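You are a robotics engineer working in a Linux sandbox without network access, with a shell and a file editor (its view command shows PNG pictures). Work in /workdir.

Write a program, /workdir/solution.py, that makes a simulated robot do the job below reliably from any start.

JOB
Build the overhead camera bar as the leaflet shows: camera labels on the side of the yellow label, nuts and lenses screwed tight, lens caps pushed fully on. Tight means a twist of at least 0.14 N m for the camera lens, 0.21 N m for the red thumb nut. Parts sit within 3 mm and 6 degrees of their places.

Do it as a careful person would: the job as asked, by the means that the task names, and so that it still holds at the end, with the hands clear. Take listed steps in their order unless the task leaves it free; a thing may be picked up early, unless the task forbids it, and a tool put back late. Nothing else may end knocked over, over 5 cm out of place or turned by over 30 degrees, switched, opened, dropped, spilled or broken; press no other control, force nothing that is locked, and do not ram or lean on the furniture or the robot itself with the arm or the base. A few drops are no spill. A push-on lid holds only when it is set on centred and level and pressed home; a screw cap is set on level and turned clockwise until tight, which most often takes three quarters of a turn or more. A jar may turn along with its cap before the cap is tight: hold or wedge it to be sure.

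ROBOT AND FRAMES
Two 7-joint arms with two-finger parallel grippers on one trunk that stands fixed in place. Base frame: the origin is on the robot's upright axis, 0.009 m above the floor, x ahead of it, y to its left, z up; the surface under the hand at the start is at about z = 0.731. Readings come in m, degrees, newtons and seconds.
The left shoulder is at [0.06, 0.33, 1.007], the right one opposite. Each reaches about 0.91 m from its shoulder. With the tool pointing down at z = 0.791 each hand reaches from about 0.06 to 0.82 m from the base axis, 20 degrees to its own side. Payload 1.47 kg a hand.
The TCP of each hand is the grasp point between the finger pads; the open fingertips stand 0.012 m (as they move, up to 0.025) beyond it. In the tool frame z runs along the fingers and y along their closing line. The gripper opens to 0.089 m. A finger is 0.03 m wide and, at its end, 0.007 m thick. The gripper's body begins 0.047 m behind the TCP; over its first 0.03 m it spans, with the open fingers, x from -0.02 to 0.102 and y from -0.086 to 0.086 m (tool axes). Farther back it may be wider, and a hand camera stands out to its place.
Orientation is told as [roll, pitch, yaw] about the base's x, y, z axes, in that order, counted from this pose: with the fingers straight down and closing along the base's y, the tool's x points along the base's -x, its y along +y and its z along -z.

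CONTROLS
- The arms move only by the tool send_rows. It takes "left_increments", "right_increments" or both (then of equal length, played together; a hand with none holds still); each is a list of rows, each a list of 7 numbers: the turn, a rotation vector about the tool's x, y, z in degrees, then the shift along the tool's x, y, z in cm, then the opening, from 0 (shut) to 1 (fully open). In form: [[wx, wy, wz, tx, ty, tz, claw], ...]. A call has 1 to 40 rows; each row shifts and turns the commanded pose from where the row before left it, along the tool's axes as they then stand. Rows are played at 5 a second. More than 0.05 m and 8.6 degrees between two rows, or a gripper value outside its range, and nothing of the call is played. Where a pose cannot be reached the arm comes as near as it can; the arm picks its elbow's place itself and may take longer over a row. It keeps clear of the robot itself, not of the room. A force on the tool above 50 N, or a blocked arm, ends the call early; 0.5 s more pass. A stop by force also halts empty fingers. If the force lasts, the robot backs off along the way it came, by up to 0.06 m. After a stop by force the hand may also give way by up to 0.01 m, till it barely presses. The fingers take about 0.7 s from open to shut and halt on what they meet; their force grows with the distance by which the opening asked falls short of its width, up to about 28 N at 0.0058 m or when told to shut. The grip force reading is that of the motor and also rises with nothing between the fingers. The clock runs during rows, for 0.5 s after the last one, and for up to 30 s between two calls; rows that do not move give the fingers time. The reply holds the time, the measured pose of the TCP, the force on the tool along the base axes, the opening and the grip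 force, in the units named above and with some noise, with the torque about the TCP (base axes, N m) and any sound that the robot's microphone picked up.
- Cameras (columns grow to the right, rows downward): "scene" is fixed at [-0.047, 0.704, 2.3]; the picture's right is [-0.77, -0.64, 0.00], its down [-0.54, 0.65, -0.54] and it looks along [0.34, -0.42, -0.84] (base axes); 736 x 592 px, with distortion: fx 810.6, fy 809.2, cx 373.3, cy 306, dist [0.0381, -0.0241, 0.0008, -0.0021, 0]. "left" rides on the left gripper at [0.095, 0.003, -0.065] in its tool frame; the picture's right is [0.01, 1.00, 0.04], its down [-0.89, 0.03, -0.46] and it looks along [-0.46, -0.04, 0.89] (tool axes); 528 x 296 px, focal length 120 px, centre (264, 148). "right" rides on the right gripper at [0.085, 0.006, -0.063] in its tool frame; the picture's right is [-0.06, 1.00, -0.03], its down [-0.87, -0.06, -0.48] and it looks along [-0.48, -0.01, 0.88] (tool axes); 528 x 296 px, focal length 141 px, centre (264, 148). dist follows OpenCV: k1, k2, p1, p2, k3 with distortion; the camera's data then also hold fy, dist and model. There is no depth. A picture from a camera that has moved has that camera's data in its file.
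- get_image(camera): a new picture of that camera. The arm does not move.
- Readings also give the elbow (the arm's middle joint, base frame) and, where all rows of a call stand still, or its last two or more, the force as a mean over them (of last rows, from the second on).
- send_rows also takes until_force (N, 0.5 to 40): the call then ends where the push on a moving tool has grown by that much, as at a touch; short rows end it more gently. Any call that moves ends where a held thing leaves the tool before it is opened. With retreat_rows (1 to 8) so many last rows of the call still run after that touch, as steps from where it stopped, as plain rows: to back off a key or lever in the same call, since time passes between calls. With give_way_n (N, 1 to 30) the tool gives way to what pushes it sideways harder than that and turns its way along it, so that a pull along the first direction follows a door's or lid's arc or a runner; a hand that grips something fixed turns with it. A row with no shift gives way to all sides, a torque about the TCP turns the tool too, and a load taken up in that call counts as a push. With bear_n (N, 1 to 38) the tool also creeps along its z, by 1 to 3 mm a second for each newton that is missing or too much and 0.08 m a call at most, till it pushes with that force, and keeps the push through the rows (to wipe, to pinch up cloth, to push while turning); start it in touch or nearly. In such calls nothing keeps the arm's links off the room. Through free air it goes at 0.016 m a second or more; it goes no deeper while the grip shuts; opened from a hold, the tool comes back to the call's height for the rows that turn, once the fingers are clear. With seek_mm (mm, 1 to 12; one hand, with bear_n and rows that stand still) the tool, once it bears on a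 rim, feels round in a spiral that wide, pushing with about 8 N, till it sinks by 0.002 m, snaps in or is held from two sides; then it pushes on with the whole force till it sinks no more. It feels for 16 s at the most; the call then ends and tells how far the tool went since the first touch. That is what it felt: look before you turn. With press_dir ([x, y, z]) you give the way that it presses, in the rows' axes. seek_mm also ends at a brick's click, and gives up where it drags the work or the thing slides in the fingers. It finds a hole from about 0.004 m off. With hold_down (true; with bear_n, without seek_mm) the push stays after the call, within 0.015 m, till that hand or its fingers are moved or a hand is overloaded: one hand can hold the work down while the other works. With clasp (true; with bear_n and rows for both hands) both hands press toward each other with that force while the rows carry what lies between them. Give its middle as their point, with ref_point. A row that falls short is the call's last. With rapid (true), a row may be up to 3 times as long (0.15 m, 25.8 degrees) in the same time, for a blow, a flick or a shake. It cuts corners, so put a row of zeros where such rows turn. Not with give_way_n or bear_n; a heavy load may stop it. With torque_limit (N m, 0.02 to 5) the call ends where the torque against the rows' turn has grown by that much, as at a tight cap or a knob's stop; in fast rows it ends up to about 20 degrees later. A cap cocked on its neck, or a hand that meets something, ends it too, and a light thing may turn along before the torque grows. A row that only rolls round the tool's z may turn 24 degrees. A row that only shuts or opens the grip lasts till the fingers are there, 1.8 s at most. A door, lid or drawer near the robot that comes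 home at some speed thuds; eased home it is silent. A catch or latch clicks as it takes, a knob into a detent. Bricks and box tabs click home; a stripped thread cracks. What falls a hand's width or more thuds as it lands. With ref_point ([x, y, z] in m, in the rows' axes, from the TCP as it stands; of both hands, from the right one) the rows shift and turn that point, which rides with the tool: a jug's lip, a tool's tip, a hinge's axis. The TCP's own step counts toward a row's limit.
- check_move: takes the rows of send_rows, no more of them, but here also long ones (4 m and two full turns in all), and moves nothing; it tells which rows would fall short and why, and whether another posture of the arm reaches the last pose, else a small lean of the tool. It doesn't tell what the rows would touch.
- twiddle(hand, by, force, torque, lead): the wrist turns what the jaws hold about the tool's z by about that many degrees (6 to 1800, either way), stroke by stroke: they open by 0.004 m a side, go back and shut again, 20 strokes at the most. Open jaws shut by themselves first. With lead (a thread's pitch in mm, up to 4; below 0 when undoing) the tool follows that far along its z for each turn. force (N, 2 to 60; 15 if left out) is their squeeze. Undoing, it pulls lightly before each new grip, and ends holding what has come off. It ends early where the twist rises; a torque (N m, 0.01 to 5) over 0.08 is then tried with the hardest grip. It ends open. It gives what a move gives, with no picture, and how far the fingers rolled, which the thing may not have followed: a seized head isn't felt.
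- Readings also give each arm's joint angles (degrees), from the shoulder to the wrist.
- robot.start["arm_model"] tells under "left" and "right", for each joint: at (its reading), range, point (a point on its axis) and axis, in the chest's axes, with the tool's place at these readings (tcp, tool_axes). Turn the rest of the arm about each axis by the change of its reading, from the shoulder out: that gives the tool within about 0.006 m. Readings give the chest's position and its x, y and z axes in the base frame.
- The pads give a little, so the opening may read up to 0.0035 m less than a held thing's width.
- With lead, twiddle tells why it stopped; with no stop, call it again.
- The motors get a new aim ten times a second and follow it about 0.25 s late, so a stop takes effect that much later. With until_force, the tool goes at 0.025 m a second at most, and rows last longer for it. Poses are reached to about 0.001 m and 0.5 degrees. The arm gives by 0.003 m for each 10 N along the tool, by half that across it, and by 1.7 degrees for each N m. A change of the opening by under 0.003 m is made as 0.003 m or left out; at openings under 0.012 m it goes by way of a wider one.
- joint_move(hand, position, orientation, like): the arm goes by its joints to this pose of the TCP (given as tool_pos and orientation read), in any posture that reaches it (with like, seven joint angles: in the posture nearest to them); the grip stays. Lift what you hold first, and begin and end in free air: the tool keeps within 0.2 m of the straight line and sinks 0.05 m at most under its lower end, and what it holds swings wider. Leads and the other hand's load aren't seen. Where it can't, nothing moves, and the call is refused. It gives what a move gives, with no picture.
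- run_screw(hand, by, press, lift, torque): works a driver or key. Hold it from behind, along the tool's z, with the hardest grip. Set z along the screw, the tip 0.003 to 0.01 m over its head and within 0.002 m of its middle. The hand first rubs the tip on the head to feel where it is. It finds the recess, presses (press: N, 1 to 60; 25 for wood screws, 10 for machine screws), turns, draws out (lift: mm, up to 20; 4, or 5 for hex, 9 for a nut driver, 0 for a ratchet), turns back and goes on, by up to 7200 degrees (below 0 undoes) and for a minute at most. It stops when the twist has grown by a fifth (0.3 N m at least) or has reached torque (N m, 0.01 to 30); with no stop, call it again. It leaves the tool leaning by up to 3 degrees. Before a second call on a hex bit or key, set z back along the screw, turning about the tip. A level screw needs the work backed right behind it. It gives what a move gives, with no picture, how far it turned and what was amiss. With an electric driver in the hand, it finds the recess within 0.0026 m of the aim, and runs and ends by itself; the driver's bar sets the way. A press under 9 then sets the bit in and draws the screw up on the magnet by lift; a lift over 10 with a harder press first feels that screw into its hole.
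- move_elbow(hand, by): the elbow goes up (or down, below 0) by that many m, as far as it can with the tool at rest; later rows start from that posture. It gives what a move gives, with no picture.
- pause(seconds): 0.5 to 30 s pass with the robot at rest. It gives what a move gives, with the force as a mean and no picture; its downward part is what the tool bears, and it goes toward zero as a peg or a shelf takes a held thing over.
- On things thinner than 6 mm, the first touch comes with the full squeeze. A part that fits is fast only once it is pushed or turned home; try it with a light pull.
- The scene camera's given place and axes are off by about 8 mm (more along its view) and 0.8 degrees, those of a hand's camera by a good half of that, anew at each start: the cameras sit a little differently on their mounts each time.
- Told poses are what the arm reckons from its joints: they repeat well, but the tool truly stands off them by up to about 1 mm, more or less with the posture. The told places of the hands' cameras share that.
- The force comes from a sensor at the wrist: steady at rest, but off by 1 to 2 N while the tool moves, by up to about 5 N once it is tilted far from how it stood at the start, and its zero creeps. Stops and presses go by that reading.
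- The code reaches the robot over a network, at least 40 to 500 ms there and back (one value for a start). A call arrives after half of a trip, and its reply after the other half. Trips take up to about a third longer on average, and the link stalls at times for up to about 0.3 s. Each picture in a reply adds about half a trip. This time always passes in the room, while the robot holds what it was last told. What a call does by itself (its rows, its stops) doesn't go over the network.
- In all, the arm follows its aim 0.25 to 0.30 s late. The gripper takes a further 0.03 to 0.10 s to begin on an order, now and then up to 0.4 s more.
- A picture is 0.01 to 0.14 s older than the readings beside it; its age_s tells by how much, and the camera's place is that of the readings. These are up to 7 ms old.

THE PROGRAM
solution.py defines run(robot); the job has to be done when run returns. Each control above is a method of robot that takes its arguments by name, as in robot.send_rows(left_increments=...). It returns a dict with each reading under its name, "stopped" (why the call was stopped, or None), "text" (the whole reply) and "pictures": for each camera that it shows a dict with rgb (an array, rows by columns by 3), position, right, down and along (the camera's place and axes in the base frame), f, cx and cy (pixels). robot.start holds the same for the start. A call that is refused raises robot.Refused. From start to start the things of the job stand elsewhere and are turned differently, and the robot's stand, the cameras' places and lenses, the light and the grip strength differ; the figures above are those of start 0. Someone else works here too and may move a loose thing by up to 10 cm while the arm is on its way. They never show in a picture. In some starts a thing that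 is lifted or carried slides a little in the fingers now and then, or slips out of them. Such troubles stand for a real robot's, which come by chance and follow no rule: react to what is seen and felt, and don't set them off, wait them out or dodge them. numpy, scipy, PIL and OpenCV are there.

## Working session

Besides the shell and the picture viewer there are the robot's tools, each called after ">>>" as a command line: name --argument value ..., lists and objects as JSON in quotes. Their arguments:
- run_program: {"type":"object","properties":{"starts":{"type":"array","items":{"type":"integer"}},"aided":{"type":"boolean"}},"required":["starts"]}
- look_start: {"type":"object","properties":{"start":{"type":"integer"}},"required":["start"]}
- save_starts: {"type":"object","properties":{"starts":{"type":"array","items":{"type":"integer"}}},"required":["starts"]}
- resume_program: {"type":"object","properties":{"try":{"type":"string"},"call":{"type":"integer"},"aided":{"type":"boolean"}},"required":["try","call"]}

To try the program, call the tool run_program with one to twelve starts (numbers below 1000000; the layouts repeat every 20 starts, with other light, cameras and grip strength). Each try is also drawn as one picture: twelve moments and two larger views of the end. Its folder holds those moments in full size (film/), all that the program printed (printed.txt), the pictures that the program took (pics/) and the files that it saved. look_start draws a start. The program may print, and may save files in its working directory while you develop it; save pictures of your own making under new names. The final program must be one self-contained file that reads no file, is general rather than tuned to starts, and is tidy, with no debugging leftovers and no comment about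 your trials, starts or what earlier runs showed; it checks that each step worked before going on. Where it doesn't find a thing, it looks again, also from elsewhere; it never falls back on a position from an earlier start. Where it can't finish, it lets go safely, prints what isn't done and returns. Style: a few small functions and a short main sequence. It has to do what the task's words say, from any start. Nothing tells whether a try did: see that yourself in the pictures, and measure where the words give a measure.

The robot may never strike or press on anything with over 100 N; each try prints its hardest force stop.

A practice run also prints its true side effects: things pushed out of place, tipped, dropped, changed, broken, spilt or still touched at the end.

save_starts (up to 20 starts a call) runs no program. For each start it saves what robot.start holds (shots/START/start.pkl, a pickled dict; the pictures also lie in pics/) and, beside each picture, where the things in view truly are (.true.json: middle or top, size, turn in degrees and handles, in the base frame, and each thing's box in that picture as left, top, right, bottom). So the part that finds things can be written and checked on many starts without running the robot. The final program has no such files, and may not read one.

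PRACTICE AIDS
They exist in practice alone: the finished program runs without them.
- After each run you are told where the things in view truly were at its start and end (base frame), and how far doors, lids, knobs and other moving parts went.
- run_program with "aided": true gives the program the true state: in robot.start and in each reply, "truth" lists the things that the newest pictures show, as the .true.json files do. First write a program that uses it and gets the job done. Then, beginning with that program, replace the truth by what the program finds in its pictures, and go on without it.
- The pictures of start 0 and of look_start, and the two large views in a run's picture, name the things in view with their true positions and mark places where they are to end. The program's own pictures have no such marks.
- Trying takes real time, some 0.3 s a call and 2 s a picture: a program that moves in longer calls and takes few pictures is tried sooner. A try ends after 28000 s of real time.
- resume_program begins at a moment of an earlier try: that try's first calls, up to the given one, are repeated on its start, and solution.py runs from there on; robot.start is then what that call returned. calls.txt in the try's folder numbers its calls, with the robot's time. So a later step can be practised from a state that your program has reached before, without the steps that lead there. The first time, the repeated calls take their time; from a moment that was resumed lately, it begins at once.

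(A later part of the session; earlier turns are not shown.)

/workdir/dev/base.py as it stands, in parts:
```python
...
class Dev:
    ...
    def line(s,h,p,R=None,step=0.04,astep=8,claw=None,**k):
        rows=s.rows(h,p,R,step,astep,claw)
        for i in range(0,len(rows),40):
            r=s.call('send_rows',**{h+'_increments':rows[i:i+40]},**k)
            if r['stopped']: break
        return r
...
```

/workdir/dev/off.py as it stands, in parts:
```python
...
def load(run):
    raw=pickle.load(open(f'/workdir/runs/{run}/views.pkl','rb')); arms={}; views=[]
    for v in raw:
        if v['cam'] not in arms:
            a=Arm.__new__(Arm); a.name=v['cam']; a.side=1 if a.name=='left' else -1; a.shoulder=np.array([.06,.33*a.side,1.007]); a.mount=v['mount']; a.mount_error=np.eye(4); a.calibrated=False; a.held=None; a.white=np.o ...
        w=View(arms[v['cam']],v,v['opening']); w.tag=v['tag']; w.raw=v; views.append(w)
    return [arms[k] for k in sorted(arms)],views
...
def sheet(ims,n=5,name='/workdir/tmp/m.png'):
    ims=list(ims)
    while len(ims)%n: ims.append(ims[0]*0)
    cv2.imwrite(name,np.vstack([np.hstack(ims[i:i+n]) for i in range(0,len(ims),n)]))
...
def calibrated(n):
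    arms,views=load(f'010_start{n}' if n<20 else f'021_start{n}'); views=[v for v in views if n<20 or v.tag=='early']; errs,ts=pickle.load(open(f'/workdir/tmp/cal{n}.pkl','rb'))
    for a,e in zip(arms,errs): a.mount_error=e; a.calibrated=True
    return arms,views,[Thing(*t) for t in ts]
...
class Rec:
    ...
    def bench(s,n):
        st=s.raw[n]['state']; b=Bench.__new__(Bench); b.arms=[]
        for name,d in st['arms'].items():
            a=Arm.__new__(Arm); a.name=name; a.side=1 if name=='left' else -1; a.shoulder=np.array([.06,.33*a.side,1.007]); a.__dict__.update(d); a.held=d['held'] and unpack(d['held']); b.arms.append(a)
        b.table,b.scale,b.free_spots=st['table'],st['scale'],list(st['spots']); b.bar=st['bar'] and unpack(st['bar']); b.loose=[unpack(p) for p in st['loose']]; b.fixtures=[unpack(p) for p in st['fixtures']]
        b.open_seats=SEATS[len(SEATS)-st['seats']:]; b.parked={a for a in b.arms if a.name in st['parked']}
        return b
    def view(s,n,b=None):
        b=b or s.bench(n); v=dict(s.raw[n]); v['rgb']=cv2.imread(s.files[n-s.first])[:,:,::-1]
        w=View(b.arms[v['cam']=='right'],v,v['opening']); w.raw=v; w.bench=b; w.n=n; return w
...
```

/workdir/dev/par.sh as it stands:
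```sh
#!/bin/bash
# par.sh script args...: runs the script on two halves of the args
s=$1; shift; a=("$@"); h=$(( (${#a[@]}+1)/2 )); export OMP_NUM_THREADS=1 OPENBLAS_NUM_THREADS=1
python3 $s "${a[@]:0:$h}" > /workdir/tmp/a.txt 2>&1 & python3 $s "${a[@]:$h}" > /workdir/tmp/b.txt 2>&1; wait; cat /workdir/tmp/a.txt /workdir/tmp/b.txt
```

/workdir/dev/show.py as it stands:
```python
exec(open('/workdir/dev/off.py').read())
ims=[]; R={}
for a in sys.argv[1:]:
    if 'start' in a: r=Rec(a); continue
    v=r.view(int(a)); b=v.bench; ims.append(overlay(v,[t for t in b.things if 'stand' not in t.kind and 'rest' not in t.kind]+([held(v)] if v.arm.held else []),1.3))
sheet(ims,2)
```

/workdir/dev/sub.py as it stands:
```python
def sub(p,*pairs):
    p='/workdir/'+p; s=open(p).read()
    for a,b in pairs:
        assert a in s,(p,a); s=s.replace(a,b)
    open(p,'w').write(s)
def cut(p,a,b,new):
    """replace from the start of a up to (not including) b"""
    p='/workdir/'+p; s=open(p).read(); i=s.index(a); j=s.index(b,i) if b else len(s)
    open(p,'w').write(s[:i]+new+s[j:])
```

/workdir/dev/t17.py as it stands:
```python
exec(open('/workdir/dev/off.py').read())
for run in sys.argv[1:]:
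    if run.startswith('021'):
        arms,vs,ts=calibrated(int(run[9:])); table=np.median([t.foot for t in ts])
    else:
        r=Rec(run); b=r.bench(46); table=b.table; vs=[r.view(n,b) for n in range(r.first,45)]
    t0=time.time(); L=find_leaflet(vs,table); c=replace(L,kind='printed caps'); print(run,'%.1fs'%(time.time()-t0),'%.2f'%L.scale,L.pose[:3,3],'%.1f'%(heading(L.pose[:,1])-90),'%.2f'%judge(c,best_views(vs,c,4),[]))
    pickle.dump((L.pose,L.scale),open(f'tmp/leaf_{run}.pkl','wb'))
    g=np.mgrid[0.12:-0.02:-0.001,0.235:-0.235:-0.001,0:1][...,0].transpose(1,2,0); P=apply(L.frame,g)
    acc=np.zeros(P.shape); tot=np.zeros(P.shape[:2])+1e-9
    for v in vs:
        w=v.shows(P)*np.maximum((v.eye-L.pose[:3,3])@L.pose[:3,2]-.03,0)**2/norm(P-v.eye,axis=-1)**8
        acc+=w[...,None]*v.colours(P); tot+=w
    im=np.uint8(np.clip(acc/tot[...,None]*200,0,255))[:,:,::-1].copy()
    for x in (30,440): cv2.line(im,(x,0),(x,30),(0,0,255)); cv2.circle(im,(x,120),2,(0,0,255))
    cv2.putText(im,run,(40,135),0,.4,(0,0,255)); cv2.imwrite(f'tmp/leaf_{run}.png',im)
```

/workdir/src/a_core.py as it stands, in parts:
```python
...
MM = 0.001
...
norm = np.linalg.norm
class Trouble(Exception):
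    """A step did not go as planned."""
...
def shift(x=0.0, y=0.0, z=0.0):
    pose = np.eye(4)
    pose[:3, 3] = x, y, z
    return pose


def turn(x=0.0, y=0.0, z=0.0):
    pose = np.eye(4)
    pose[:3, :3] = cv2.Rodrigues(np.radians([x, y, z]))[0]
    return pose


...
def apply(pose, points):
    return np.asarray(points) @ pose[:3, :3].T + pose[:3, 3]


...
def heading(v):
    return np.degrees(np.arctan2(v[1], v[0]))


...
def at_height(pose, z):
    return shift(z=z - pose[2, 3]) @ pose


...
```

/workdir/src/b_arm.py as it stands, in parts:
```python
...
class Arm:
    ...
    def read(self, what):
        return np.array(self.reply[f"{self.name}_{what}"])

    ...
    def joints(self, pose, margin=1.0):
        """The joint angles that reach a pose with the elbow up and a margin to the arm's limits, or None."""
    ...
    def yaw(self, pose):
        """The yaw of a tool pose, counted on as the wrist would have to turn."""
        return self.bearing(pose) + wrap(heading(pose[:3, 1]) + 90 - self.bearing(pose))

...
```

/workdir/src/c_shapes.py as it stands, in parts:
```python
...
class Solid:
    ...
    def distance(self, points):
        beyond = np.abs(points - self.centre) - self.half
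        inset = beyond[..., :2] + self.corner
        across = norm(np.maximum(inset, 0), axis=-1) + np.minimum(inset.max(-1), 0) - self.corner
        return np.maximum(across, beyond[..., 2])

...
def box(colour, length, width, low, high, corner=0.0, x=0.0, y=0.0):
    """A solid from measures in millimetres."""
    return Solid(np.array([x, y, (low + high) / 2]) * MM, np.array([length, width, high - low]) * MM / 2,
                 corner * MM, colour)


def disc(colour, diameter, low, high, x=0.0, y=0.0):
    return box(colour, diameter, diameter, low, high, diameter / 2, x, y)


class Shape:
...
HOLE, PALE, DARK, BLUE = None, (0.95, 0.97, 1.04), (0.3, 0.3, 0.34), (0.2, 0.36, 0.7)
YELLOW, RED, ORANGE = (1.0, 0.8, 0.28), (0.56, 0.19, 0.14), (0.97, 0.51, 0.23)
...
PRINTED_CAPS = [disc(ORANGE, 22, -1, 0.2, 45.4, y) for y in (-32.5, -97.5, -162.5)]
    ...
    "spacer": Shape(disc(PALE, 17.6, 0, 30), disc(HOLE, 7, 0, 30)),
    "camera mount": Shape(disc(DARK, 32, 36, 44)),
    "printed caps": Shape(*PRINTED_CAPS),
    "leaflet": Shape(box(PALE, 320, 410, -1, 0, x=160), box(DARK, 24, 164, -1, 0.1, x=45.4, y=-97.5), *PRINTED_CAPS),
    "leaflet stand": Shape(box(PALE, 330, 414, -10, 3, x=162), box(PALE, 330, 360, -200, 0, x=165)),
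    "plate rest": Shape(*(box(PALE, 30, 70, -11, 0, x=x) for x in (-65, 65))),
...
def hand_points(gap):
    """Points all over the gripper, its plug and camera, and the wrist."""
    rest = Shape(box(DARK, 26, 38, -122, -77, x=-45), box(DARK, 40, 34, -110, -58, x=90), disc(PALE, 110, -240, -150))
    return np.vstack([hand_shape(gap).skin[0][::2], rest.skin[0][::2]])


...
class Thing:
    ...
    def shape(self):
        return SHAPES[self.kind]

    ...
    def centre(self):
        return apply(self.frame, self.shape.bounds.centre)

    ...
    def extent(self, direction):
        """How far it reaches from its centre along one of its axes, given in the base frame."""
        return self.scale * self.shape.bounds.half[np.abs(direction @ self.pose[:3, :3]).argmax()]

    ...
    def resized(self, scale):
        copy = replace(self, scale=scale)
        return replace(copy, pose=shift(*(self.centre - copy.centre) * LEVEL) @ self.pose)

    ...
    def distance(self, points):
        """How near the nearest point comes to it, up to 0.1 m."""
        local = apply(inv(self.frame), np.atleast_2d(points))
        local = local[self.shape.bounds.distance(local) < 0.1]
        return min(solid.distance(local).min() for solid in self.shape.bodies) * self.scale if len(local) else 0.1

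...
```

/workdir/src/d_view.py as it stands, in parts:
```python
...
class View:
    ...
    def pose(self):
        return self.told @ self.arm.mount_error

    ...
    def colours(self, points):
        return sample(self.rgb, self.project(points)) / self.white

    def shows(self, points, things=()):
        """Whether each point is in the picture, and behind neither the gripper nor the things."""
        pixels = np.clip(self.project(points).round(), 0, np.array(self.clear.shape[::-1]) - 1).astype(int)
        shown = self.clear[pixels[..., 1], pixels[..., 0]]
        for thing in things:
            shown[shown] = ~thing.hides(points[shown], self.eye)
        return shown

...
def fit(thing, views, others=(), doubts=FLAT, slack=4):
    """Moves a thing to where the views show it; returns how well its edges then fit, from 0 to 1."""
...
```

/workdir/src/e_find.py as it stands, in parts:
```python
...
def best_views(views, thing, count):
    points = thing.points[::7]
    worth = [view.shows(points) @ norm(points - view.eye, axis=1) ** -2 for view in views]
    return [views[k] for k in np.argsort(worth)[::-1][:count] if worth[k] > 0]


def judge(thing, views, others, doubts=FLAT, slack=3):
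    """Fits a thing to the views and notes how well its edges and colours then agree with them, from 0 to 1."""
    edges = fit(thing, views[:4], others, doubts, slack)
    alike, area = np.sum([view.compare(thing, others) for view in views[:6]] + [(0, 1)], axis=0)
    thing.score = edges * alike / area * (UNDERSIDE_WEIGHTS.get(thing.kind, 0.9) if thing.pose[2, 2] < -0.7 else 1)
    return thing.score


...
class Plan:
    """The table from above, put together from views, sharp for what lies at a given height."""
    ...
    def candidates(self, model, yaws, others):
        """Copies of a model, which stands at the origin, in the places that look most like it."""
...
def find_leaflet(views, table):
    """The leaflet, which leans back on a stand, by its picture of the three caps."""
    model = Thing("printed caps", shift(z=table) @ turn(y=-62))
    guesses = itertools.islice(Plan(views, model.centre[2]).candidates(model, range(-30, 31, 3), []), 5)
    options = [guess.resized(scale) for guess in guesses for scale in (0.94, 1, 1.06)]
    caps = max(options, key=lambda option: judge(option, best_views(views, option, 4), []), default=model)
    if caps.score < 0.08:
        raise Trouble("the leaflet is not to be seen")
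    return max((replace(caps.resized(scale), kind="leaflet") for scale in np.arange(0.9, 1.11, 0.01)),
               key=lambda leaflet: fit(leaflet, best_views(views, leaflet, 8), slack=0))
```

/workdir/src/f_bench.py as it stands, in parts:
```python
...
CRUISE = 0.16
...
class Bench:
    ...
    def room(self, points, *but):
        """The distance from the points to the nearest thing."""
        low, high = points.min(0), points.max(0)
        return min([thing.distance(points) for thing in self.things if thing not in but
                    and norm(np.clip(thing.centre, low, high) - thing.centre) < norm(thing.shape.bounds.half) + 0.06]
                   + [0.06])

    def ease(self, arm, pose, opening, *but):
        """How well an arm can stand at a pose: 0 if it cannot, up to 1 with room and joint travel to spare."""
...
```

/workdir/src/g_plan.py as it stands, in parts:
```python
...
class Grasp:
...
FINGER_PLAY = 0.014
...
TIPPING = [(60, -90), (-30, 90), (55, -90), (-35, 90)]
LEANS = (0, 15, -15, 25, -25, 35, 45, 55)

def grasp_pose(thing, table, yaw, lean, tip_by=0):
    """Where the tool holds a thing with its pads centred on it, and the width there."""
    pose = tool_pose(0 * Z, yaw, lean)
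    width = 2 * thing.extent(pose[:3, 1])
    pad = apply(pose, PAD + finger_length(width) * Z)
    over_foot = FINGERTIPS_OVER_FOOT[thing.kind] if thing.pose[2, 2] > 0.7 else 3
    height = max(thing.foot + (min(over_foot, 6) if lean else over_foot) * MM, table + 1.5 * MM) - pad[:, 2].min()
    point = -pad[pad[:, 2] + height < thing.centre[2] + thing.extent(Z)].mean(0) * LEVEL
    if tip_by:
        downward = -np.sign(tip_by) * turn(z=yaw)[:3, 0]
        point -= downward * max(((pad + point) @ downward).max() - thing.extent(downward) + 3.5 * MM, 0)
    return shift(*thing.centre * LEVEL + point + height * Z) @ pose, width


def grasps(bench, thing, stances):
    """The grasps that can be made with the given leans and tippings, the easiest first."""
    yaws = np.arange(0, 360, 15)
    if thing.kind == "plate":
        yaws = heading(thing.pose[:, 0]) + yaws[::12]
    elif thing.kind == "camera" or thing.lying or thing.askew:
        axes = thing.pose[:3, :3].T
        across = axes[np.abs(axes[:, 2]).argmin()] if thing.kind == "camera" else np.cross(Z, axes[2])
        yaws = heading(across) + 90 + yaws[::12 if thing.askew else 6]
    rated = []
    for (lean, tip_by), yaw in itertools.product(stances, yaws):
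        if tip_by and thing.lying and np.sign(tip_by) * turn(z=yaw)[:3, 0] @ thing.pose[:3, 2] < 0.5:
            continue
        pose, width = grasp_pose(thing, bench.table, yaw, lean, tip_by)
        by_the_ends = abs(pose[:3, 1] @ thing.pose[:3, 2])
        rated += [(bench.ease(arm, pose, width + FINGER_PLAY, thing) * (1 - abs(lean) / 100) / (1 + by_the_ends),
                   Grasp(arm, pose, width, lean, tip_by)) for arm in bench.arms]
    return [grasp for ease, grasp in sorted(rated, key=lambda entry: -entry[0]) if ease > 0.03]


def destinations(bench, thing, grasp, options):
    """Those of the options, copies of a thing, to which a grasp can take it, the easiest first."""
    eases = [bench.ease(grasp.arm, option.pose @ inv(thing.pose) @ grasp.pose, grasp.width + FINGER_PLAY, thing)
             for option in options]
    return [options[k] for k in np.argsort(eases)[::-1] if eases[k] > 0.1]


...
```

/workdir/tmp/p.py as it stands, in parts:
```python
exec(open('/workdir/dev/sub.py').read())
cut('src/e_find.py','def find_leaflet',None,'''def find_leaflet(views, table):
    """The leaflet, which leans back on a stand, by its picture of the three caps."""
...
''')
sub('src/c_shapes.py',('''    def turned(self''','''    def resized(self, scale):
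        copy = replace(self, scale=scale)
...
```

```bash
cd /workdir && cat > dev/t18.py <<'E'
exec(open('/workdir/dev/off.py').read())
ims=[]
for run in sys.argv[1:]:
    if run.startswith('021'):
        arms,vs,ts=calibrated(int(run[9:])); table=np.median([t.foot for t in ts])
    else:
        r=Rec(run); b=r.bench(46); table=b.table; vs=[r.view(n,b) for n in range(r.first,45)]
    L=Thing('leaflet',*pickle.load(open(f'tmp/leaf_{run}.pkl','rb')))
    g=np.mgrid[0.2:-0.02:-0.0007,0.245:-0.245:-0.0007,0:1][...,0].transpose(1,2,0); P=apply(L.frame,g)
    acc=np.zeros(P.shape); tot=np.zeros(P.shape[:2])+1e-9
    for v in vs:
        w=v.shows(P)*np.maximum((v.eye-L.pose[:3,3])@L.pose[:3,2]-.03,0)**2/norm(P-v.eye,axis=-1)**8
        acc+=w[...,None]*v.colours(P); tot+=w
    im=np.uint8(np.clip(acc/tot[...,None]*200,0,255))[:,:,::-1].copy()
    for y in (-205,-98,0,98,205): x=int((245-y)/.7); cv2.line(im,(x,290),(x,310),(0,0,255))
    cv2.putText(im,run+' %.2f'%L.scale,(80,305),0,.4,(0,0,255)); ims.append(im)
sheet(ims,2)
E
python3 dev/t18.py 025_start101 025_start105 025_start106 025_start103
```

```text
(no output)
```

View /workdir/tmp/m.png

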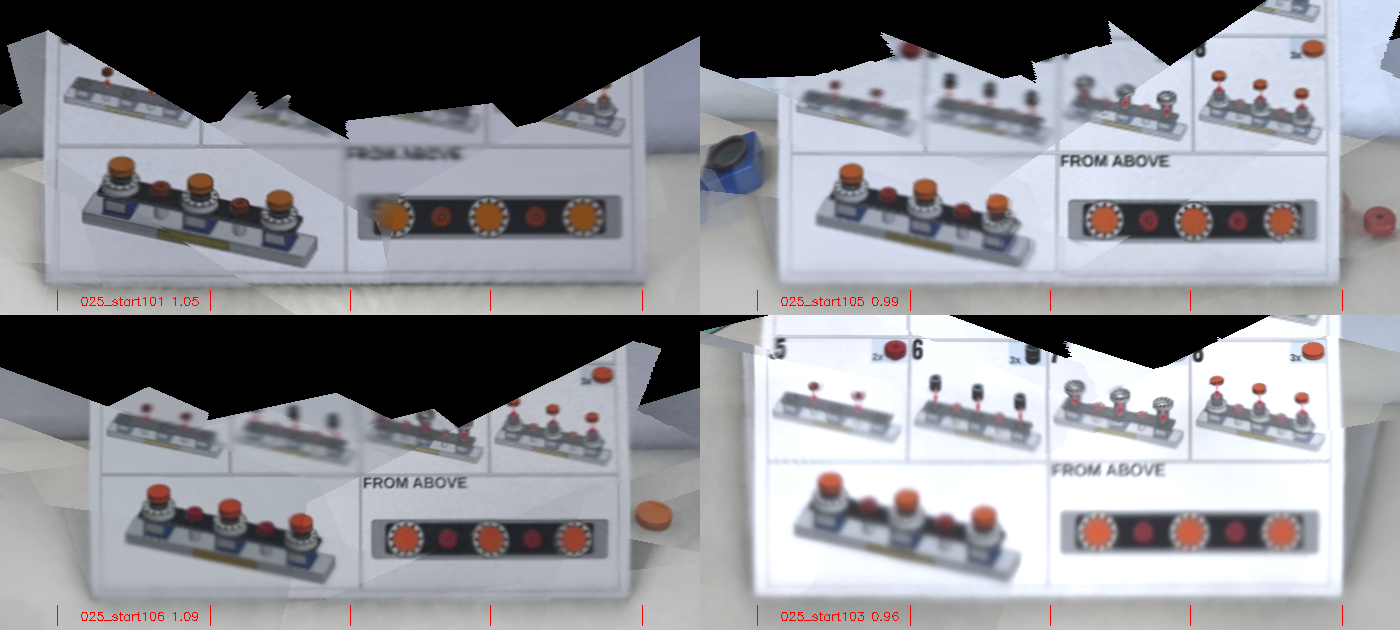

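```bash
cd /workdir && cat > tmp/ed.py <<'E'
exec(open('/workdir/dev/sub.py').read())
sub('src/c_shapes.py',
('''    "leaflet": Shape(box(PALE, 320, 410, -1, 0, x=160), box(DARK, 24, 164, -1, 0.1, x=45.4, y=-97.5), *PRINTED_CAPS),
''','''    "all printed caps": Shape(*PRINTED_CAPS, *(box(ORANGE, 14, 19, -1, 0.2, 6, 71 + 11.6 * k, 100 + 53.5 * k)
                                               for k in (-1, 0, 1))),
    "leaflet": Shape(box(PALE, 320, 410, -1, 0, x=160)),
'''))
sub('src/e_find.py',
('''    """The leaflet, which leans back on a stand, by its picture of the three caps."""
    model = Thing("printed caps", shift(z=table) @ turn(y=-62))
    guesses = itertools.islice(Plan(views, model.centre[2]).candidates(model, range(-30, 31, 3), []), 5)
    options = [guess.resized(scale) for guess in guesses for scale in (0.94, 1, 1.06)]
    caps = max(options, key=lambda option: judge(option, best_views(views, option, 4), []), default=model)
    if caps.score < 0.08:
        raise Trouble("the leaflet is not to be seen")
    return max((replace(caps.resized(scale), kind="leaflet") for scale in np.arange(0.9, 1.11, 0.01)),
               key=lambda leaflet: fit(leaflet, best_views(views, leaflet, 8), slack=0))
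''','''    """The leaflet, which leans back on a stand, by the caps in its two pictures of the finished bar."""
    def best(options):
        return max(options, key=lambda option: judge(option, best_views(views, option, 6), []), default=model)

    model = Thing("printed caps", shift(z=table) @ turn(y=-62))
    guesses = itertools.islice(Plan(views, model.centre[2]).candidates(model, range(-30, 31, 3), []), 5)
    caps = best(guess.resized(scale) for guess in guesses for scale in (0.94, 1, 1.06))
    caps = best(replace(caps.resized(scale), kind="all printed caps") for scale in np.arange(0.9, 1.11, 0.01))
    if caps.score < 0.08:
        raise Trouble("the leaflet is not to be seen")
    return replace(caps, kind="leaflet")
'''))
E
python3 tmp/ed.py; sed -i "s/c=replace(L,kind='printed caps')/c=replace(L,kind='all printed caps')/" dev/t17.py
dev/par.sh dev/t17.py 025_start10{1,3,5,6,7,9} 024_start10{2,4} 021_start{40,22,23,28,26,25,27,39} 2>&1 | tail -30; python3 dev/t18.py 025_start101 025_start105 025_start106 025_start109  021_start40 021_start28
```

```text
025_start101 2.3s 1.07 [0.8523 0.0084 0.7439] 5.1 0.33
025_start103 2.2s 0.96 [0.7509 0.0222 0.7347] 2.9 0.14
025_start105 2.3s 0.94 [ 0.8216 -0.0403  0.735 ] 0.1 0.26
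025_start106 2.3s 1.00 [ 0.8201 -0.0734  0.7344] -1.3 0.27
025_start107 2.3s 1.01 [ 0.8324 -0.2908  0.7342] -12.2 0.17
025_start109 2.3s 0.98 [ 0.8323 -0.1115  0.7438] -4.7 0.25
024_start102 2.3s 1.07 [0.8201 0.0224 0.7345] -0.9 0.24
024_start104 2.2s 1.05 [0.8061 0.0257 0.749 ] -1.2 0.31
021_start40 2.1s 1.03 [ 0.8375 -0.0575  0.7302] 3.1 0.32
021_start22 2.1s 1.08 [0.82   0.0217 0.735 ] -0.6 0.21
021_start23 2.1s 0.96 [0.7518 0.021  0.7349] 3.1 0.30
021_start28 2.1s 1.02 [ 0.804  -0.1974  0.7447] -5.1 0.25
021_start26 2.1s 1.00 [ 0.8193 -0.0725  0.7352] -1.4 0.31
021_start25 2.0s 0.95 [ 0.8202 -0.0412  0.7351] 0.4 0.35
021_start27 2.1s 1.01 [ 0.8314 -0.2921  0.7334] -11.8 0.36
Traceback (most recent call last):
  File "/workdir/dev/t17.py", line 7, in <module>
    t0=time.time(); L=find_leaflet(vs,table); c=replace(L,kind='all printed caps'); print(run,'%.1fs'%(time.time()-t0),'%.2f'%L.scale,L.pose[:3,3],'%.1f'%(heading(L.pose[:,1])-90),'%.2f'%judge(c,best_views(vs,c,4),[]))
                      ~~~~~~~~~~~~^^^^^^^^^^
  File "/workdir/src/e_find.py", line 174, in find_leaflet
    raise Trouble("the leaflet is not to be seen")
Trouble: the leaflet is not to be seen
```

View /workdir/tmp/m.png

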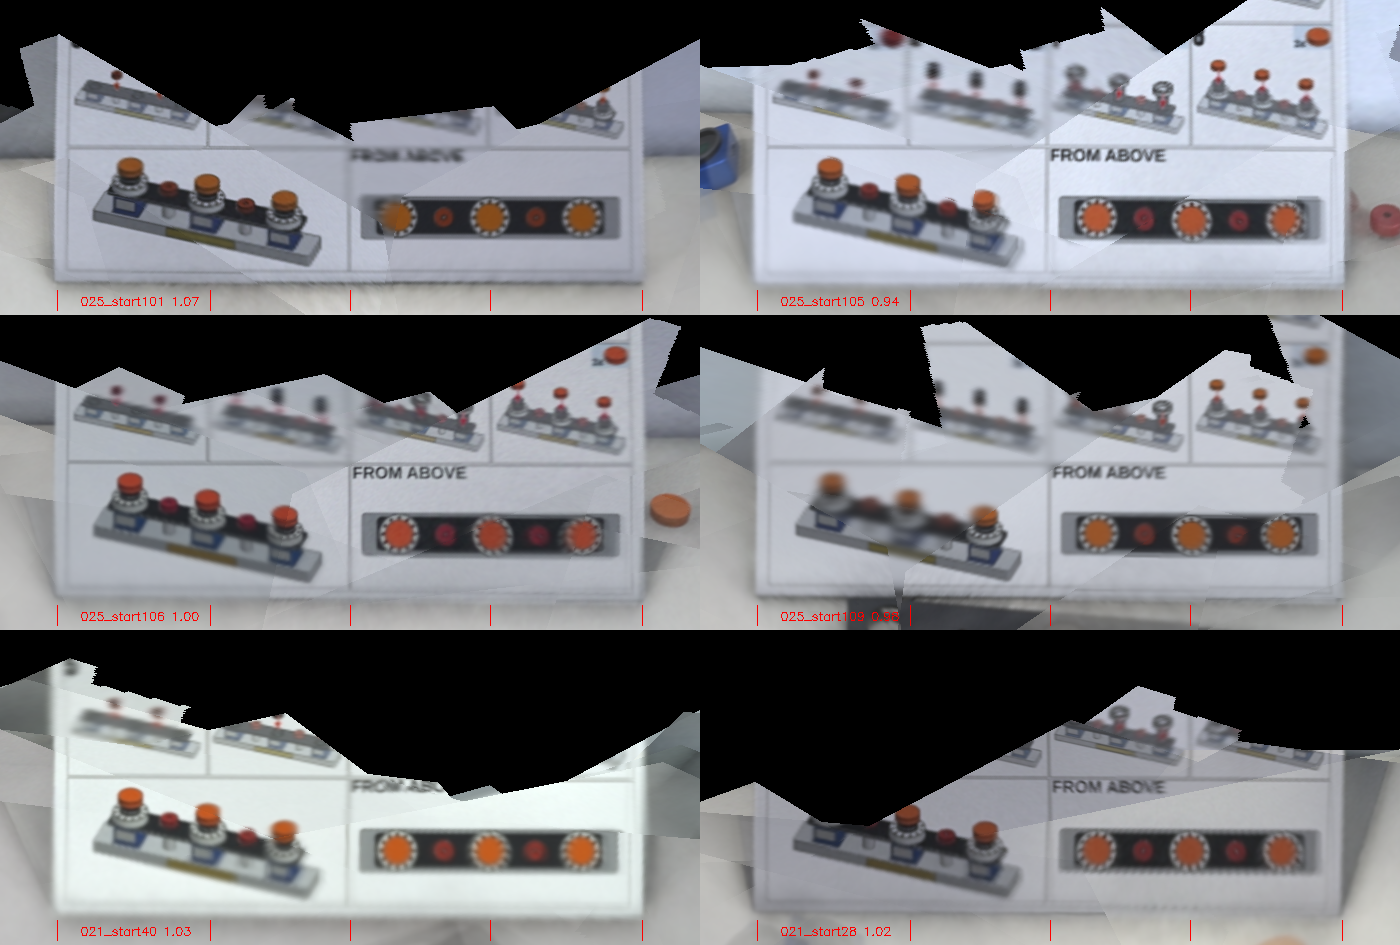

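```bash
cd /workdir && cat > tmp/t.py <<'E'
exec(open('/workdir/dev/off.py').read())
arms,vs,ts=calibrated(39); table=np.median([t.foot for t in ts])
model = Thing("printed caps", shift(z=table) @ turn(y=-62))
P=Plan(vs, model.centre[2])
for g in itertools.islice(P.candidates(model, range(-30, 31, 3), []), 5):
    print(g.centre,[round(judge(o:=g.resized(s),best_views(vs,o,6),[]),3) for s in (.94,1,1.06)], round(max(judge(o:=replace(g.resized(s),kind='all printed caps'),best_views(vs,o,6),[]) for s in np.arange(.9,1.11,.01)),3))
cv2.imwrite('tmp/m.png',np.uint8(np.clip(P.colours[::-1,::-1,::-1]*200,0,255)))
E
python3 tmp/t.py
```

```text
[ 0.6212 -0.5386  0.7738] [np.float64(0.022), np.float64(0.022), np.float64(0.016)] 0.017
```

View /workdir/tmp/m.png

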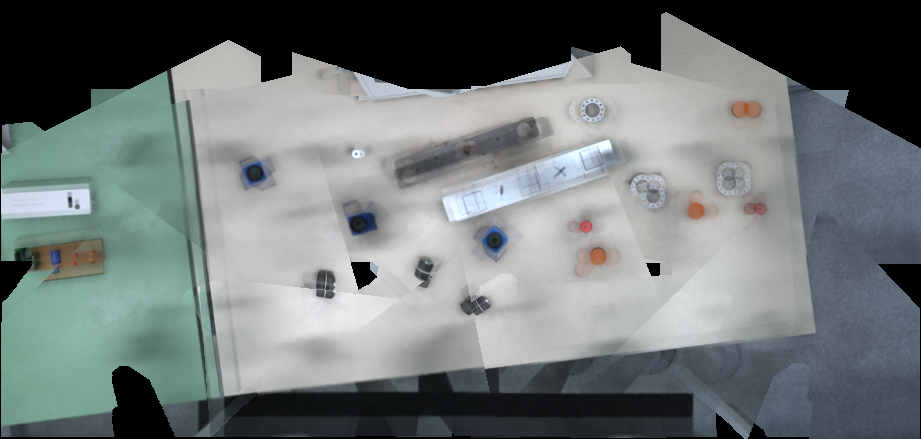

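```bash
cd /workdir && sed -i 's/if caps.score < 0.08:/if caps.score < 0.05:/' src/e_find.py && cat > tmp/t.py <<'E'
exec(open('/workdir/dev/off.py').read())
for run,n,kind,xy in (('025_start105',70,'camera',(.89,.223)),('025_start106',258,'cap',(.908,-.317))):
    b=Rec(run).bench(n); L=Thing('leaflet',*pickle.load(open(f'tmp/leaf_{run}.pkl','rb')))
    b.fixtures[:2]=[L,replace(L,kind='leaflet stand')]
    for t in b.loose:
        if t.centre[0]<.8: continue
        t0=time.time(); gs=grasps(b,t,[(l,0) for l in LEANS])
        print(run,t.kind,t.centre,'%.3f'%b.room(t.points,t),[(g.arm.name,g.lean,round(g.arm.yaw(g.pose)),round(b.ease(g.arm,g.pose,g.width+FINGER_PLAY,t),2)) for g in gs[:4]],'%.1f'%(time.time()-t0))
E
python3 tmp/t.py; cat dev/t14.py
```

```text
025_start105 camera [0.8905 0.2235 0.7555] 0.045 [] 0.0
025_start106 cap [ 0.9066 -0.3174  0.74  ] 0.044 [('right', 55, 30, np.float64(0.08))] 0.1
# planning-only test on the truth of saved starts
exec(open('/workdir/dev/off.py').read()); exec(open('/workdir/src/z_main.py').read())
import json
class FakeArm(Arm):
    def __init__(s,name):
        s.name=name; s.side=1 if name=='left' else -1; s.shoulder=np.array([.06,.33*s.side,1.007]); s.claw=1.; s.held=None
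        s.aim=tool_pose([.42,.2*s.side,1.02],180); s.mount=shift(.09,0,-.063); s.rows=0
    def move(s,g,step=.03): s.rows+=len(s.way(s.aim,g,step))+3; s.aim=g
    def swing(s,g): s.aim=g; s.rows+=15
    def read(s,w): return np.zeros(7)
    def look(s): s.rows+=3; return 1
def bench_from(n):
    T={}
    for f in glob.glob(f'/workdir/shots/{n}/pics/*.true.json'):
        for t in json.load(open(f))['things']: T[t['name'],tuple(t['centre'])]=t
    v=types.SimpleNamespace(raw={'truth':list(T.values())}); things=truth_things([v])
    b=Bench.__new__(Bench); b.arms=[FakeArm('left'),FakeArm('right')]; b.parked=set(); b.open_seats=list(SEATS)
    b.bar=[t for t in things if t.kind=='bar'][0]; b.table,b.scale=b.bar.foot,b.bar.scale; b.loose=[t for t in things if t is not b.bar]
    b.fixtures=[Thing('plate rest',t.pose,b.scale) for t in things if t.kind=='plate']
    sp=[np.array([x,y,b.table]) for x in np.arange(.35,.7,.05) for y in np.arange(-.5,.5,.05)]
    b.free_spots=sorted([p for p in sp if all(t.distance(p+.01*Z)>.065 for t in things)],key=lambda p:norm(p[:2]-(.42,0)))[:25]
    return b
for n in map(int,sys.argv[1:]):
    b=bench_from(n); out=[]; t0=time.time()
    for seat in SEATS:
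        parts=[t for t in b.loose if t.kind==seat.kind]; o=seat.kind[:3]
        if parts:
            thing=min(parts,key=lambda p:norm(p.centre-seat.part(b.bar).centre))
            for _ in range(5):
              try:
                k=len(b.look_round(thing)); o+='' if k==3 else f'(v{k})'
                if seat.holds(thing,b.bar): break
                se=thing.upright and seating_move(b,thing,seat); mv=se or staging_move(b,thing,seat)
                if not mv: o+=' NOPLAN %s'%thing.centre; break
                g,goal=mv; a=g.arm; o+=' %s%d'%(a.name[0],g.lean)+'t'*bool(g.tip_by)
                a.claw=(g.width+FINGER_PLAY)/FULL_OPENING; b.go_over(a,g.pose); a.move(g.pose); b.loose.remove(thing); a.held=thing.moved(inv(g.pose)@thing.pose)
                p=goal.pose@inv(a.held.pose); b.go_over(a,p); a.move(p); a.held=None; b.loose.append(goal); thing=goal
              except Trouble as e:
                o+=' TROUBLE '+str(e)
                for a in b.arms: a.held=None
                break
            out.append(o)
        b.add_to_bar(seat)
    print(n,'%.0fs'%(time.time()-t0),'sim %.0f'%(sum(a.rows for a in b.arms)*.2),'|'.join(out),flush=True)
```

```bash
cd /workdir && cat > tmp/t.py <<'E'
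exec(open('/workdir/dev/off.py').read())
for run,n,kind,xy in (('025_start105',70,'camera',(.89,.223)),('025_start106',258,'cap',(.908,-.317))):
    b=Rec(run).bench(n); L=Thing('leaflet',*pickle.load(open(f'tmp/leaf_{run}.pkl','rb')))
    b.fixtures[:2]=[L,replace(L,kind='leaflet stand')]
    t=max(b.loose,key=lambda t:t.centre[0]); arm=b.arms[t.centre[1]<0]
    print(run,heading(t.pose[:,0]),apply(L.frame,[[0,.205,0],[0,-.205,0]]))
    for lean in (25,35,45,55,65):
      row=[]
      for yaw in range(-70,71,10):
        pose,w=grasp_pose(t,b.table,yaw,lean)
        hp=hand_points(round((w+FINGER_PLAY)/2/MM)); pts=apply(pose,hp)
        d=b.room(pts,t); k=np.argmin([b.fixtures[1].distance(p) for p in pts])
        row.append('%s%s%3.0f'%('.' if arm.joints(pose) else 'j' if arm.joints(pose,.25) else 'J','.' if arm.joints(at_height(pose,b.table+CRUISE)) else 'C',d*1000)+('t' if pts[:,2].min()<b.table else ' '))
        if yaw in(-30,0,30) and lean==45: print('     ',yaw,hp[k]*1000)
      print(lean,' '.join(row))
E
python3 tmp/t.py
```

```text
Traceback (most recent call last):
  File "/workdir/tmp/t.py", line 5, in <module>
    t=max(b.loose,key=lambda t:t.centre[0]); arm=b.arms[t.centre[1]<0]
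                                                 ~~~~~~^^^^^^^^^^^^^^^
TypeError: list indices must be integers or slices, not numpy.bool
```

```bash
cd /workdir && sed -i 's/b.arms\[t.centre\[1\]<0\]/b.arms[int(t.centre[1]<0)]/' tmp/t.py; python3 tmp/t.py
```

```text
025_start105 -153.3089476527163 [[ 0.8212  0.1524  0.735 ]
 [ 0.822  -0.233   0.735 ]]
25 JC -1  JC  2  JC 12  JC 17  JC 17  JC  8  JC  3  JC  0  JC -5  JC -6  JC -5  JC -5  JC -6  JC -6  JC -8 
35 JC 17  JC 18  JC 21  JC 25  jC 23  .. 15  ..  7  ..  0  .. -6  JC -6  JC -6  JC -6  JC -5  JC-11  JC-17 
      -30 [ 18.      56.     -26.9943]
      0 [ 15.3158  69.     -52.5   ]
      30 [-12.7895  69.     -74.5   ]
45 JC 37  JC 36  JC 33  .. 33  .. 27  j. 20  JC 12  J.  4  .. -5  .. -6  j. -6  JC -6  JC -7  JC-14  JC-29 
55 JC 40  JC 36  j. 33  .. 31  .. 30  JC 23  JC 15  JC  8  .C -3  .. -4  .. -6  JC -8  JC-11  JC-19  JC-37 
65 JC 41  JC 37  j. 33  .. 32  .. 33  JC 25  JC 16  JC  8  .. -2  .. -4  .. -6  J.-11  JC-13  JC-27  JC-42 
025_start106 13.252789250406893 [[ 0.8249  0.1316  0.7344]
 [ 0.8153 -0.2783  0.7344]]
25 JC-35  JC-30  JC-23  JC-22  JC-20  JC-18  JC-12  JC -6  JC -6  JC -5  JC -5  JC -6  JC -3  JC -8  JC-11 
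35 JC-48  JC-33  JC-32  JC-28  JC-25  JC-19  jC-12  j. -5  jC -6  JC -6  JC -6  JC  0  JC  2  JC -2  JC -4 
      -30 [-15.3684 -68.     -63.5   ]
      0 [-20.     -63.3684 -52.5   ]
      30 [ 18.     -55.     -36.0394]
45 JC-52  JC-40  JC-39  JC-35  j.-28  ..-20  j.-14  J. -6  J. -6  .. -6  j. -1  JC  2  JC  6  JC  3  JC  3 
55 JC-59  JC-46  JC-42  J.-37  ..-31  ..-22  JC-14  JC -6  JC -6  .. -3  ..  2  j.  7  JC 16  JC 22  JC 25 
65 JC-67  JC-49  JC-47  j.-40  ..-34  ..-23  JC-15  JC -6  JC -6  .. -3  ..  2  j. 11  JC 19  JC 23  JC 28 
```

```bash
cd /workdir && cat > tmp/ed.py <<'E'
exec(open('/workdir/dev/sub.py').read())
sub('src/c_shapes.py',('''    "camera mount": Shape(disc(DARK, 32, 36, 44)),\n''',''))
sub('src/g_plan.py',
('LEANS = (0, 15, -15, 25, -25, 35, 45, 55)','LEANS = (0, 15, -15, 25, -25, 35, 45, 55, 62)'),
('    width = 2 * thing.extent(pose[:3, 1])\n','    width = np.ptp(thing.points @ pose[:3, 1])\n'))
cut('src/g_plan.py','def grasps(','def destinations(','''def grasps(bench, thing, stances):
    """The grasps that can be made with the given leans and tippings, the easiest first."""
    axes = thing.pose[:3, :3].T
    across, period = Y, 15
    if thing.kind == "plate":
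        across, period = axes[1], 180
    elif thing.kind == "camera" or thing.lying or thing.askew:
        across = axes[np.abs(axes[:, 2]).argmin()] if thing.kind == "camera" else np.cross(Z, axes[2])
        period = 180 if thing.askew else 90
    rated = []
    for (lean, tip_by), angle in itertools.product(stances, range(0, 360, 5)):
        yaw, makeshift = heading(across) + 90 + angle, angle % period > 0
        if makeshift and (lean < 35 or tip_by or thing.kind == "plate"):
            continue
        if tip_by and thing.lying and np.sign(tip_by) * turn(z=yaw)[:3, 0] @ axes[2] < 0.5:
            continue
        pose, width = grasp_pose(thing, bench.table, yaw, lean, tip_by)
        worth = (1 - abs(lean) / 100) / (1 + abs(pose[:3, 1] @ axes[2]) + makeshift)
        rated += [(worth * bench.ease(arm, pose, width + FINGER_PLAY, thing), Grasp(arm, pose, width, lean, tip_by))
                  for arm in bench.arms]
    return [grasp for ease, grasp in sorted(rated, key=lambda entry: -entry[0]) if ease > 0.01]


''')
E
python3 tmp/ed.py; cat > tmp/t.py <<'E'
exec(open('/workdir/dev/off.py').read())
for run,n,kind,xy in (('025_start105',70,'camera',(.89,.223)),('025_start106',258,'cap',(.908,-.317))):
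    b=Rec(run).bench(n); L=Thing('leaflet',*pickle.load(open(f'tmp/leaf_{run}.pkl','rb')))
    b.fixtures[:2]=[L,replace(L,kind='leaflet stand')]
    for t in b.loose:
        if t.centre[0]<.8: continue
        t0=time.time(); gs=grasps(b,t,[(l,0) for l in LEANS])
        print(run,t.kind,t.centre,'%.3f'%b.room(t.points,t),[(g.arm.name,g.lean,round(g.arm.yaw(g.pose)),'%.2f'%b.ease(g.arm,g.pose,g.width+FINGER_PLAY,t),'%.3f'%g.width) for g in gs[:6]],'%.1f'%(time.time()-t0))
E
python3 tmp/t.py
```

```text
025_start105 camera [0.8905 0.2235 0.7555] 0.045 [('left', 35, -23, '0.70', '0.050'), ('left', 45, -38, '0.67', '0.048'), ('left', 35, -18, '0.48', '0.050'), ('left', 45, -33, '0.56', '0.049'), ('left', 55, -43, '0.67', '0.046'), ('left', 62, -48, '0.73', '0.044')] 0.3
025_start106 cap [ 0.9066 -0.3174  0.74  ] 0.044 [('right', 62, 35, '0.22', '0.035'), ('right', 55, 30, '0.08', '0.035'), ('right', 55, 35, '0.13', '0.035'), ('right', 62, 30, '0.05', '0.035')] 0.3
```

```bash
cd /workdir && ls runs/025_start107 | grep -v state; cat runs/025_start107/printed.txt | head -20; grep -h "left the tool" runs/02[2-5]*/log.txt | grep -v TROUBLE | cut -c1-200; for r in runs/02[2-5]*; do grep -B2 "left the tool" $r/log.txt | grep picked | cut -c1-80 | sed "s|^|$r |"; done
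```

```text
calls.txt
film
film.png
log.txt
pics
printed.txt
solution.py
views.pkl
the lens was not where it should be; trying again
stopped in row 9 (right hand): the held thing left the tool; the commanded pose is now the measured one; trying again
the ring light has moved; trying again
the ring light has moved; trying again
the ring light has moved; trying again
the arm fell short; trying again
the arm fell short; trying again
end clock 3341.7 real 3235 cpu 298
 743.4 c397 p155   ! send_rows stopped in row 7 (left hand): the held thing left the tool; the commanded pose is now the measured one   [586.6 299.  877.6] [-0.3, 0.3, 0.1] 0.0
 783.6 c423 p154   ! send_rows stopped in row 5 (left hand): the held thing left the tool; the commanded pose is now the measured one   [732.4  76.3 845.4] [-0.1, -0.1, -1.0] 0.0
<run_path>.Trouble: stopped in row 5 (left hand): the held thing left the tool; the commanded pose is now the measured one
 261.4 c139 p60   ! send_rows stopped in row 12 (left hand): the held thing left the tool; the commanded pose is now the measured one   [611.5 203.6 835.2] [0.2, 0.0, 0.3] 0.0
1157.3 c586 p198   ! send_rows stopped in row 5 (right hand): the held thing left the tool; the commanded pose is now the measured one   [ 705.8 -263.3  845.4] [-0.9, 0.4, -0.3] 0.0
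<run_path>.Trouble: stopped in row 5 (right hand): the held thing left the tool; the commanded pose is now the measured one
1693.5 c641 p187   ! send_rows stopped in row 5 (right hand): the held thing left the tool; the commanded pose is now the measured one   [445.9   5.5 846.9] [0.4, 0.0, 0.1] 0.0
 439.1 c246 p92   ! send_rows stopped in row 10 (left hand): the held thing left the tool; the commanded pose is now the measured one   [466.5 128.8 905.4] [0.2, 0.6, -0.3] 0.0
2414.4 c904 p278   ! send_rows stopped in row 9 (right hand): the held thing left the tool; the commanded pose is now the measured one   [ 479.3 -694.3  893.7] [-1.0, 0.3, 0.3] 0.0
runs/022_start103  740.9 c395 p154  picked left lean 0 0 w 38.4/37.9 [-0.1  0.2  0.5] J [ 11.3  27
runs/023_start101  782.0 c421 p153  picked left lean 15 0 w 43.9/43.9 [ 0.   0.2 -0.4] J [ 11.   6
runs/023_start107 1155.4 c584 p197  picked right lean -15 0 w 43.1/43.0 [-1.6  0.2  0.6] J [  3.8 
runs/024_start102 1691.9 c639 p186  picked right lean 0 0 w 32.8/33.4 [0.2 0.2 0.2] J [ 40.2  24.1
runs/025_start101  434.1 c243 p91  picked left lean 0 0 w 17.3/16.8 [-0.2  0.5 -0.5] J [11.6 37.4 
runs/025_start107 2411.9 c902 p277  picked right lean 0 0 w 49.6/50.4 [-0.8  0.1  0.5] J [-38.2  3
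```

```bash
cd /workdir && grep -v "^      " runs/025_start101/log.txt | cut -c1-150 | sed -n '/DONE camera 125/,$p' | head -50
```

```text
 361.6 c202 p77 DONE camera 125
 370.5 c208 p80 inspect spacer [582.8 186.9 758.3] up1 h31 sc0.66 err [-0.2 -0.1 -0.7] yaw 0 tilt 0
 376.4 c211 p81  approach [ 0. -0. -0.] sc0.37
 380.5 c213 p81  picked left lean 0 0 w 17.3/16.8 [ 0.2  0.4 -0.4] J [ 15.5  28.9  -0.3 111.3   0.5  39.9  -0.2]
 380.5 c214 p82   hold [ 0.2  0.4 19.2] sc0.38 err [-0.3 -0.3 -0.7] yaw 0 tilt 0
 385.7 c217 p83   hold [ 0.2  0.4 19.4] sc0.53 err [-1.  -0.1 -1.3] yaw 0 tilt 0
 389.5 c220 p84   hold [ 0.2  0.4 19.4] sc0.54 err [-0.7  0.4 -0.9] yaw 0 tilt 0
 392.1 c222 p84   bar bar [463.   62.2 778.1] up1 h90 sc0.51 err [ 0.  -0.8 -0.6] yaw -0 tilt 0 lag [-0.8  0.4  0.7] [-0.2  0.2 -0.3]
 402.8 c224 p84   in -0.3 [0.4 0.2 0. ]
 416.2 c232 p87 inspect spacer [462.1   2.9 777.4] up1 h-12 sc0.67 err [-0.9 -0.1 -0.6] yaw 0 tilt 0
 416.2 c232 p87 DONE spacer -62.5
 424.6 c238 p90 inspect spacer [653.4 295.9 758.3] up1 h-15 sc0.68 err [-0.6 -0.1 -0.7] yaw 0 tilt 0
 430.0 c241 p91  approach [ 0.2 -0.1 -0. ] sc0.46
 434.1 c243 p91  picked left lean 0 0 w 17.3/16.8 [-0.2  0.5 -0.5] J [11.6 37.4 -9.7 97.4  8.  45.9 -1.9]
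 434.1 c244 p92   hold [ 1.5  0.4 19.9] sc0.30 err [-0.6 -0.6 -0.5] yaw 0 tilt 0
 439.1 c246 p92   ! send_rows stopped in row 10 (left hand): the held thing left the tool; the commanded pose is now the measured one   [466.5 128.8 9
 439.1 c246 p92 TROUBLE in go_over stopped in row 10 (left hand): the held thing left the tool; the commanded pose is now the measured one
 589.6 c352 p141 survey table 743.9 scale 0.9550 13 
 589.6 c352 p141 TROUBLE in inspect the spacer was not where it should be
 627.6 c359 p144 inspect bar [463.7  62.  778.1] up1 h90 sc0.57 err [ 0.7 -1.  -0.6] yaw -0 tilt 0
 647.5 c368 p147 inspect spacer [455.7 218.5 771.2] up-0 h93 sc0.27 err [-109.3  149.5   18.2] yaw 0 tilt 90
 658.8 c372 p148 TROUBLE in approach the spacer has moved
 669.2 c379 p151 inspect bar [462.9  62.5 778.1] up1 h90 sc0.57 err [-0.1 -0.5 -0.6] yaw -0 tilt 0
 681.3 c385 p154 inspect spacer [454.4 217.7 771.2] up-0 h95 sc0.23 err [-110.6  148.7   18.2] yaw 0 tilt 90
 690.7 c388 p155 TROUBLE in approach the spacer has moved
 701.1 c395 p158 inspect bar [463.1  62.4 778.1] up1 h90 sc0.56 err [ 0.1 -0.6 -0.6] yaw -0 tilt 0
 853.6 c498 p207 survey table 743.9 scale 0.9550 13 
 853.6 c498 p207 TROUBLE in inspect the spacer was not where it should be
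 894.9 c506 p210 inspect bar [463.6  61.9 778.1] up1 h90 sc0.58 err [ 0.6 -1.1 -0.6] yaw -0 tilt 0
 919.6 c518 p216 inspect spacer [465.2  24.5 770.5] up0 h-95 sc0.27 err [ 2.2 21.5 -7.5] yaw 0 tilt 0
 934.3 c524 p217 TROUBLE in approach the spacer has moved
 944.5 c531 p220 inspect bar [462.9  62.7 778.1] up1 h90 sc0.56 err [-0.1 -0.3 -0.6] yaw -0 tilt 0
 980.4 c549 p229 inspect spacer [476.3  26.4 771.6] up-0 h-89 sc0.29 err [13.3 23.4 -6.4] yaw 0 tilt 0
 995.4 c555 p230 TROUBLE in approach the spacer has moved
1005.5 c562 p233 inspect bar [463.7  61.8 778.1] up1 h90 sc0.57 err [ 0.7 -1.2 -0.6] yaw -0 tilt 0
1041.7 c580 p242 inspect spacer [458.6 -22.3 772.3] up-0 h-87 sc0.31 err [ -4.4 -25.3  -5.7] yaw 0 tilt 0
1056.0 c586 p243 TROUBLE in approach the spacer has moved
1065.6 c593 p246 inspect bar [463.   62.6 778.1] up1 h90 sc0.57 err [ 0.  -0.4 -0.6] yaw -0 tilt 0
1077.2 c599 p249 inspect spacer [458.7 -20.6 772.3] up-0 h86 sc0.28 err [ -4.3 -23.6  -5.7] yaw 0 tilt 0
1091.5 c605 p250  approach [-0.5  2.1  0.4] sc0.68
1094.0 c606 p250 TROUBLE in pick the fingers met something
```

```bash
cd /workdir && python3 dev/t16.py 025_start101,93,95,spacer; python3 dev/show.py 025_start101 93 94 95 100
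```

```text
025_start101 [93, 94, 95] 4.4s truth [([0.565, 0.069, 0.753], -129.0, 90), ([0.463, 0.003, 0.778], -97.0, 0)]
   0.21 [0.465  0.1288 0.7583] tilt 0 yaw -20 ov 0.69 False
   0.37 [0.59   0.3724 0.7523] tilt 90 yaw 48 ov 0.00 False
   0.18 [0.4584 0.1264 0.7797] tilt 0 yaw 78 ov 0.12 False
   0.25 [0.4389 0.2173 0.7924] tilt 90 yaw 118 ov 0.00 False
```

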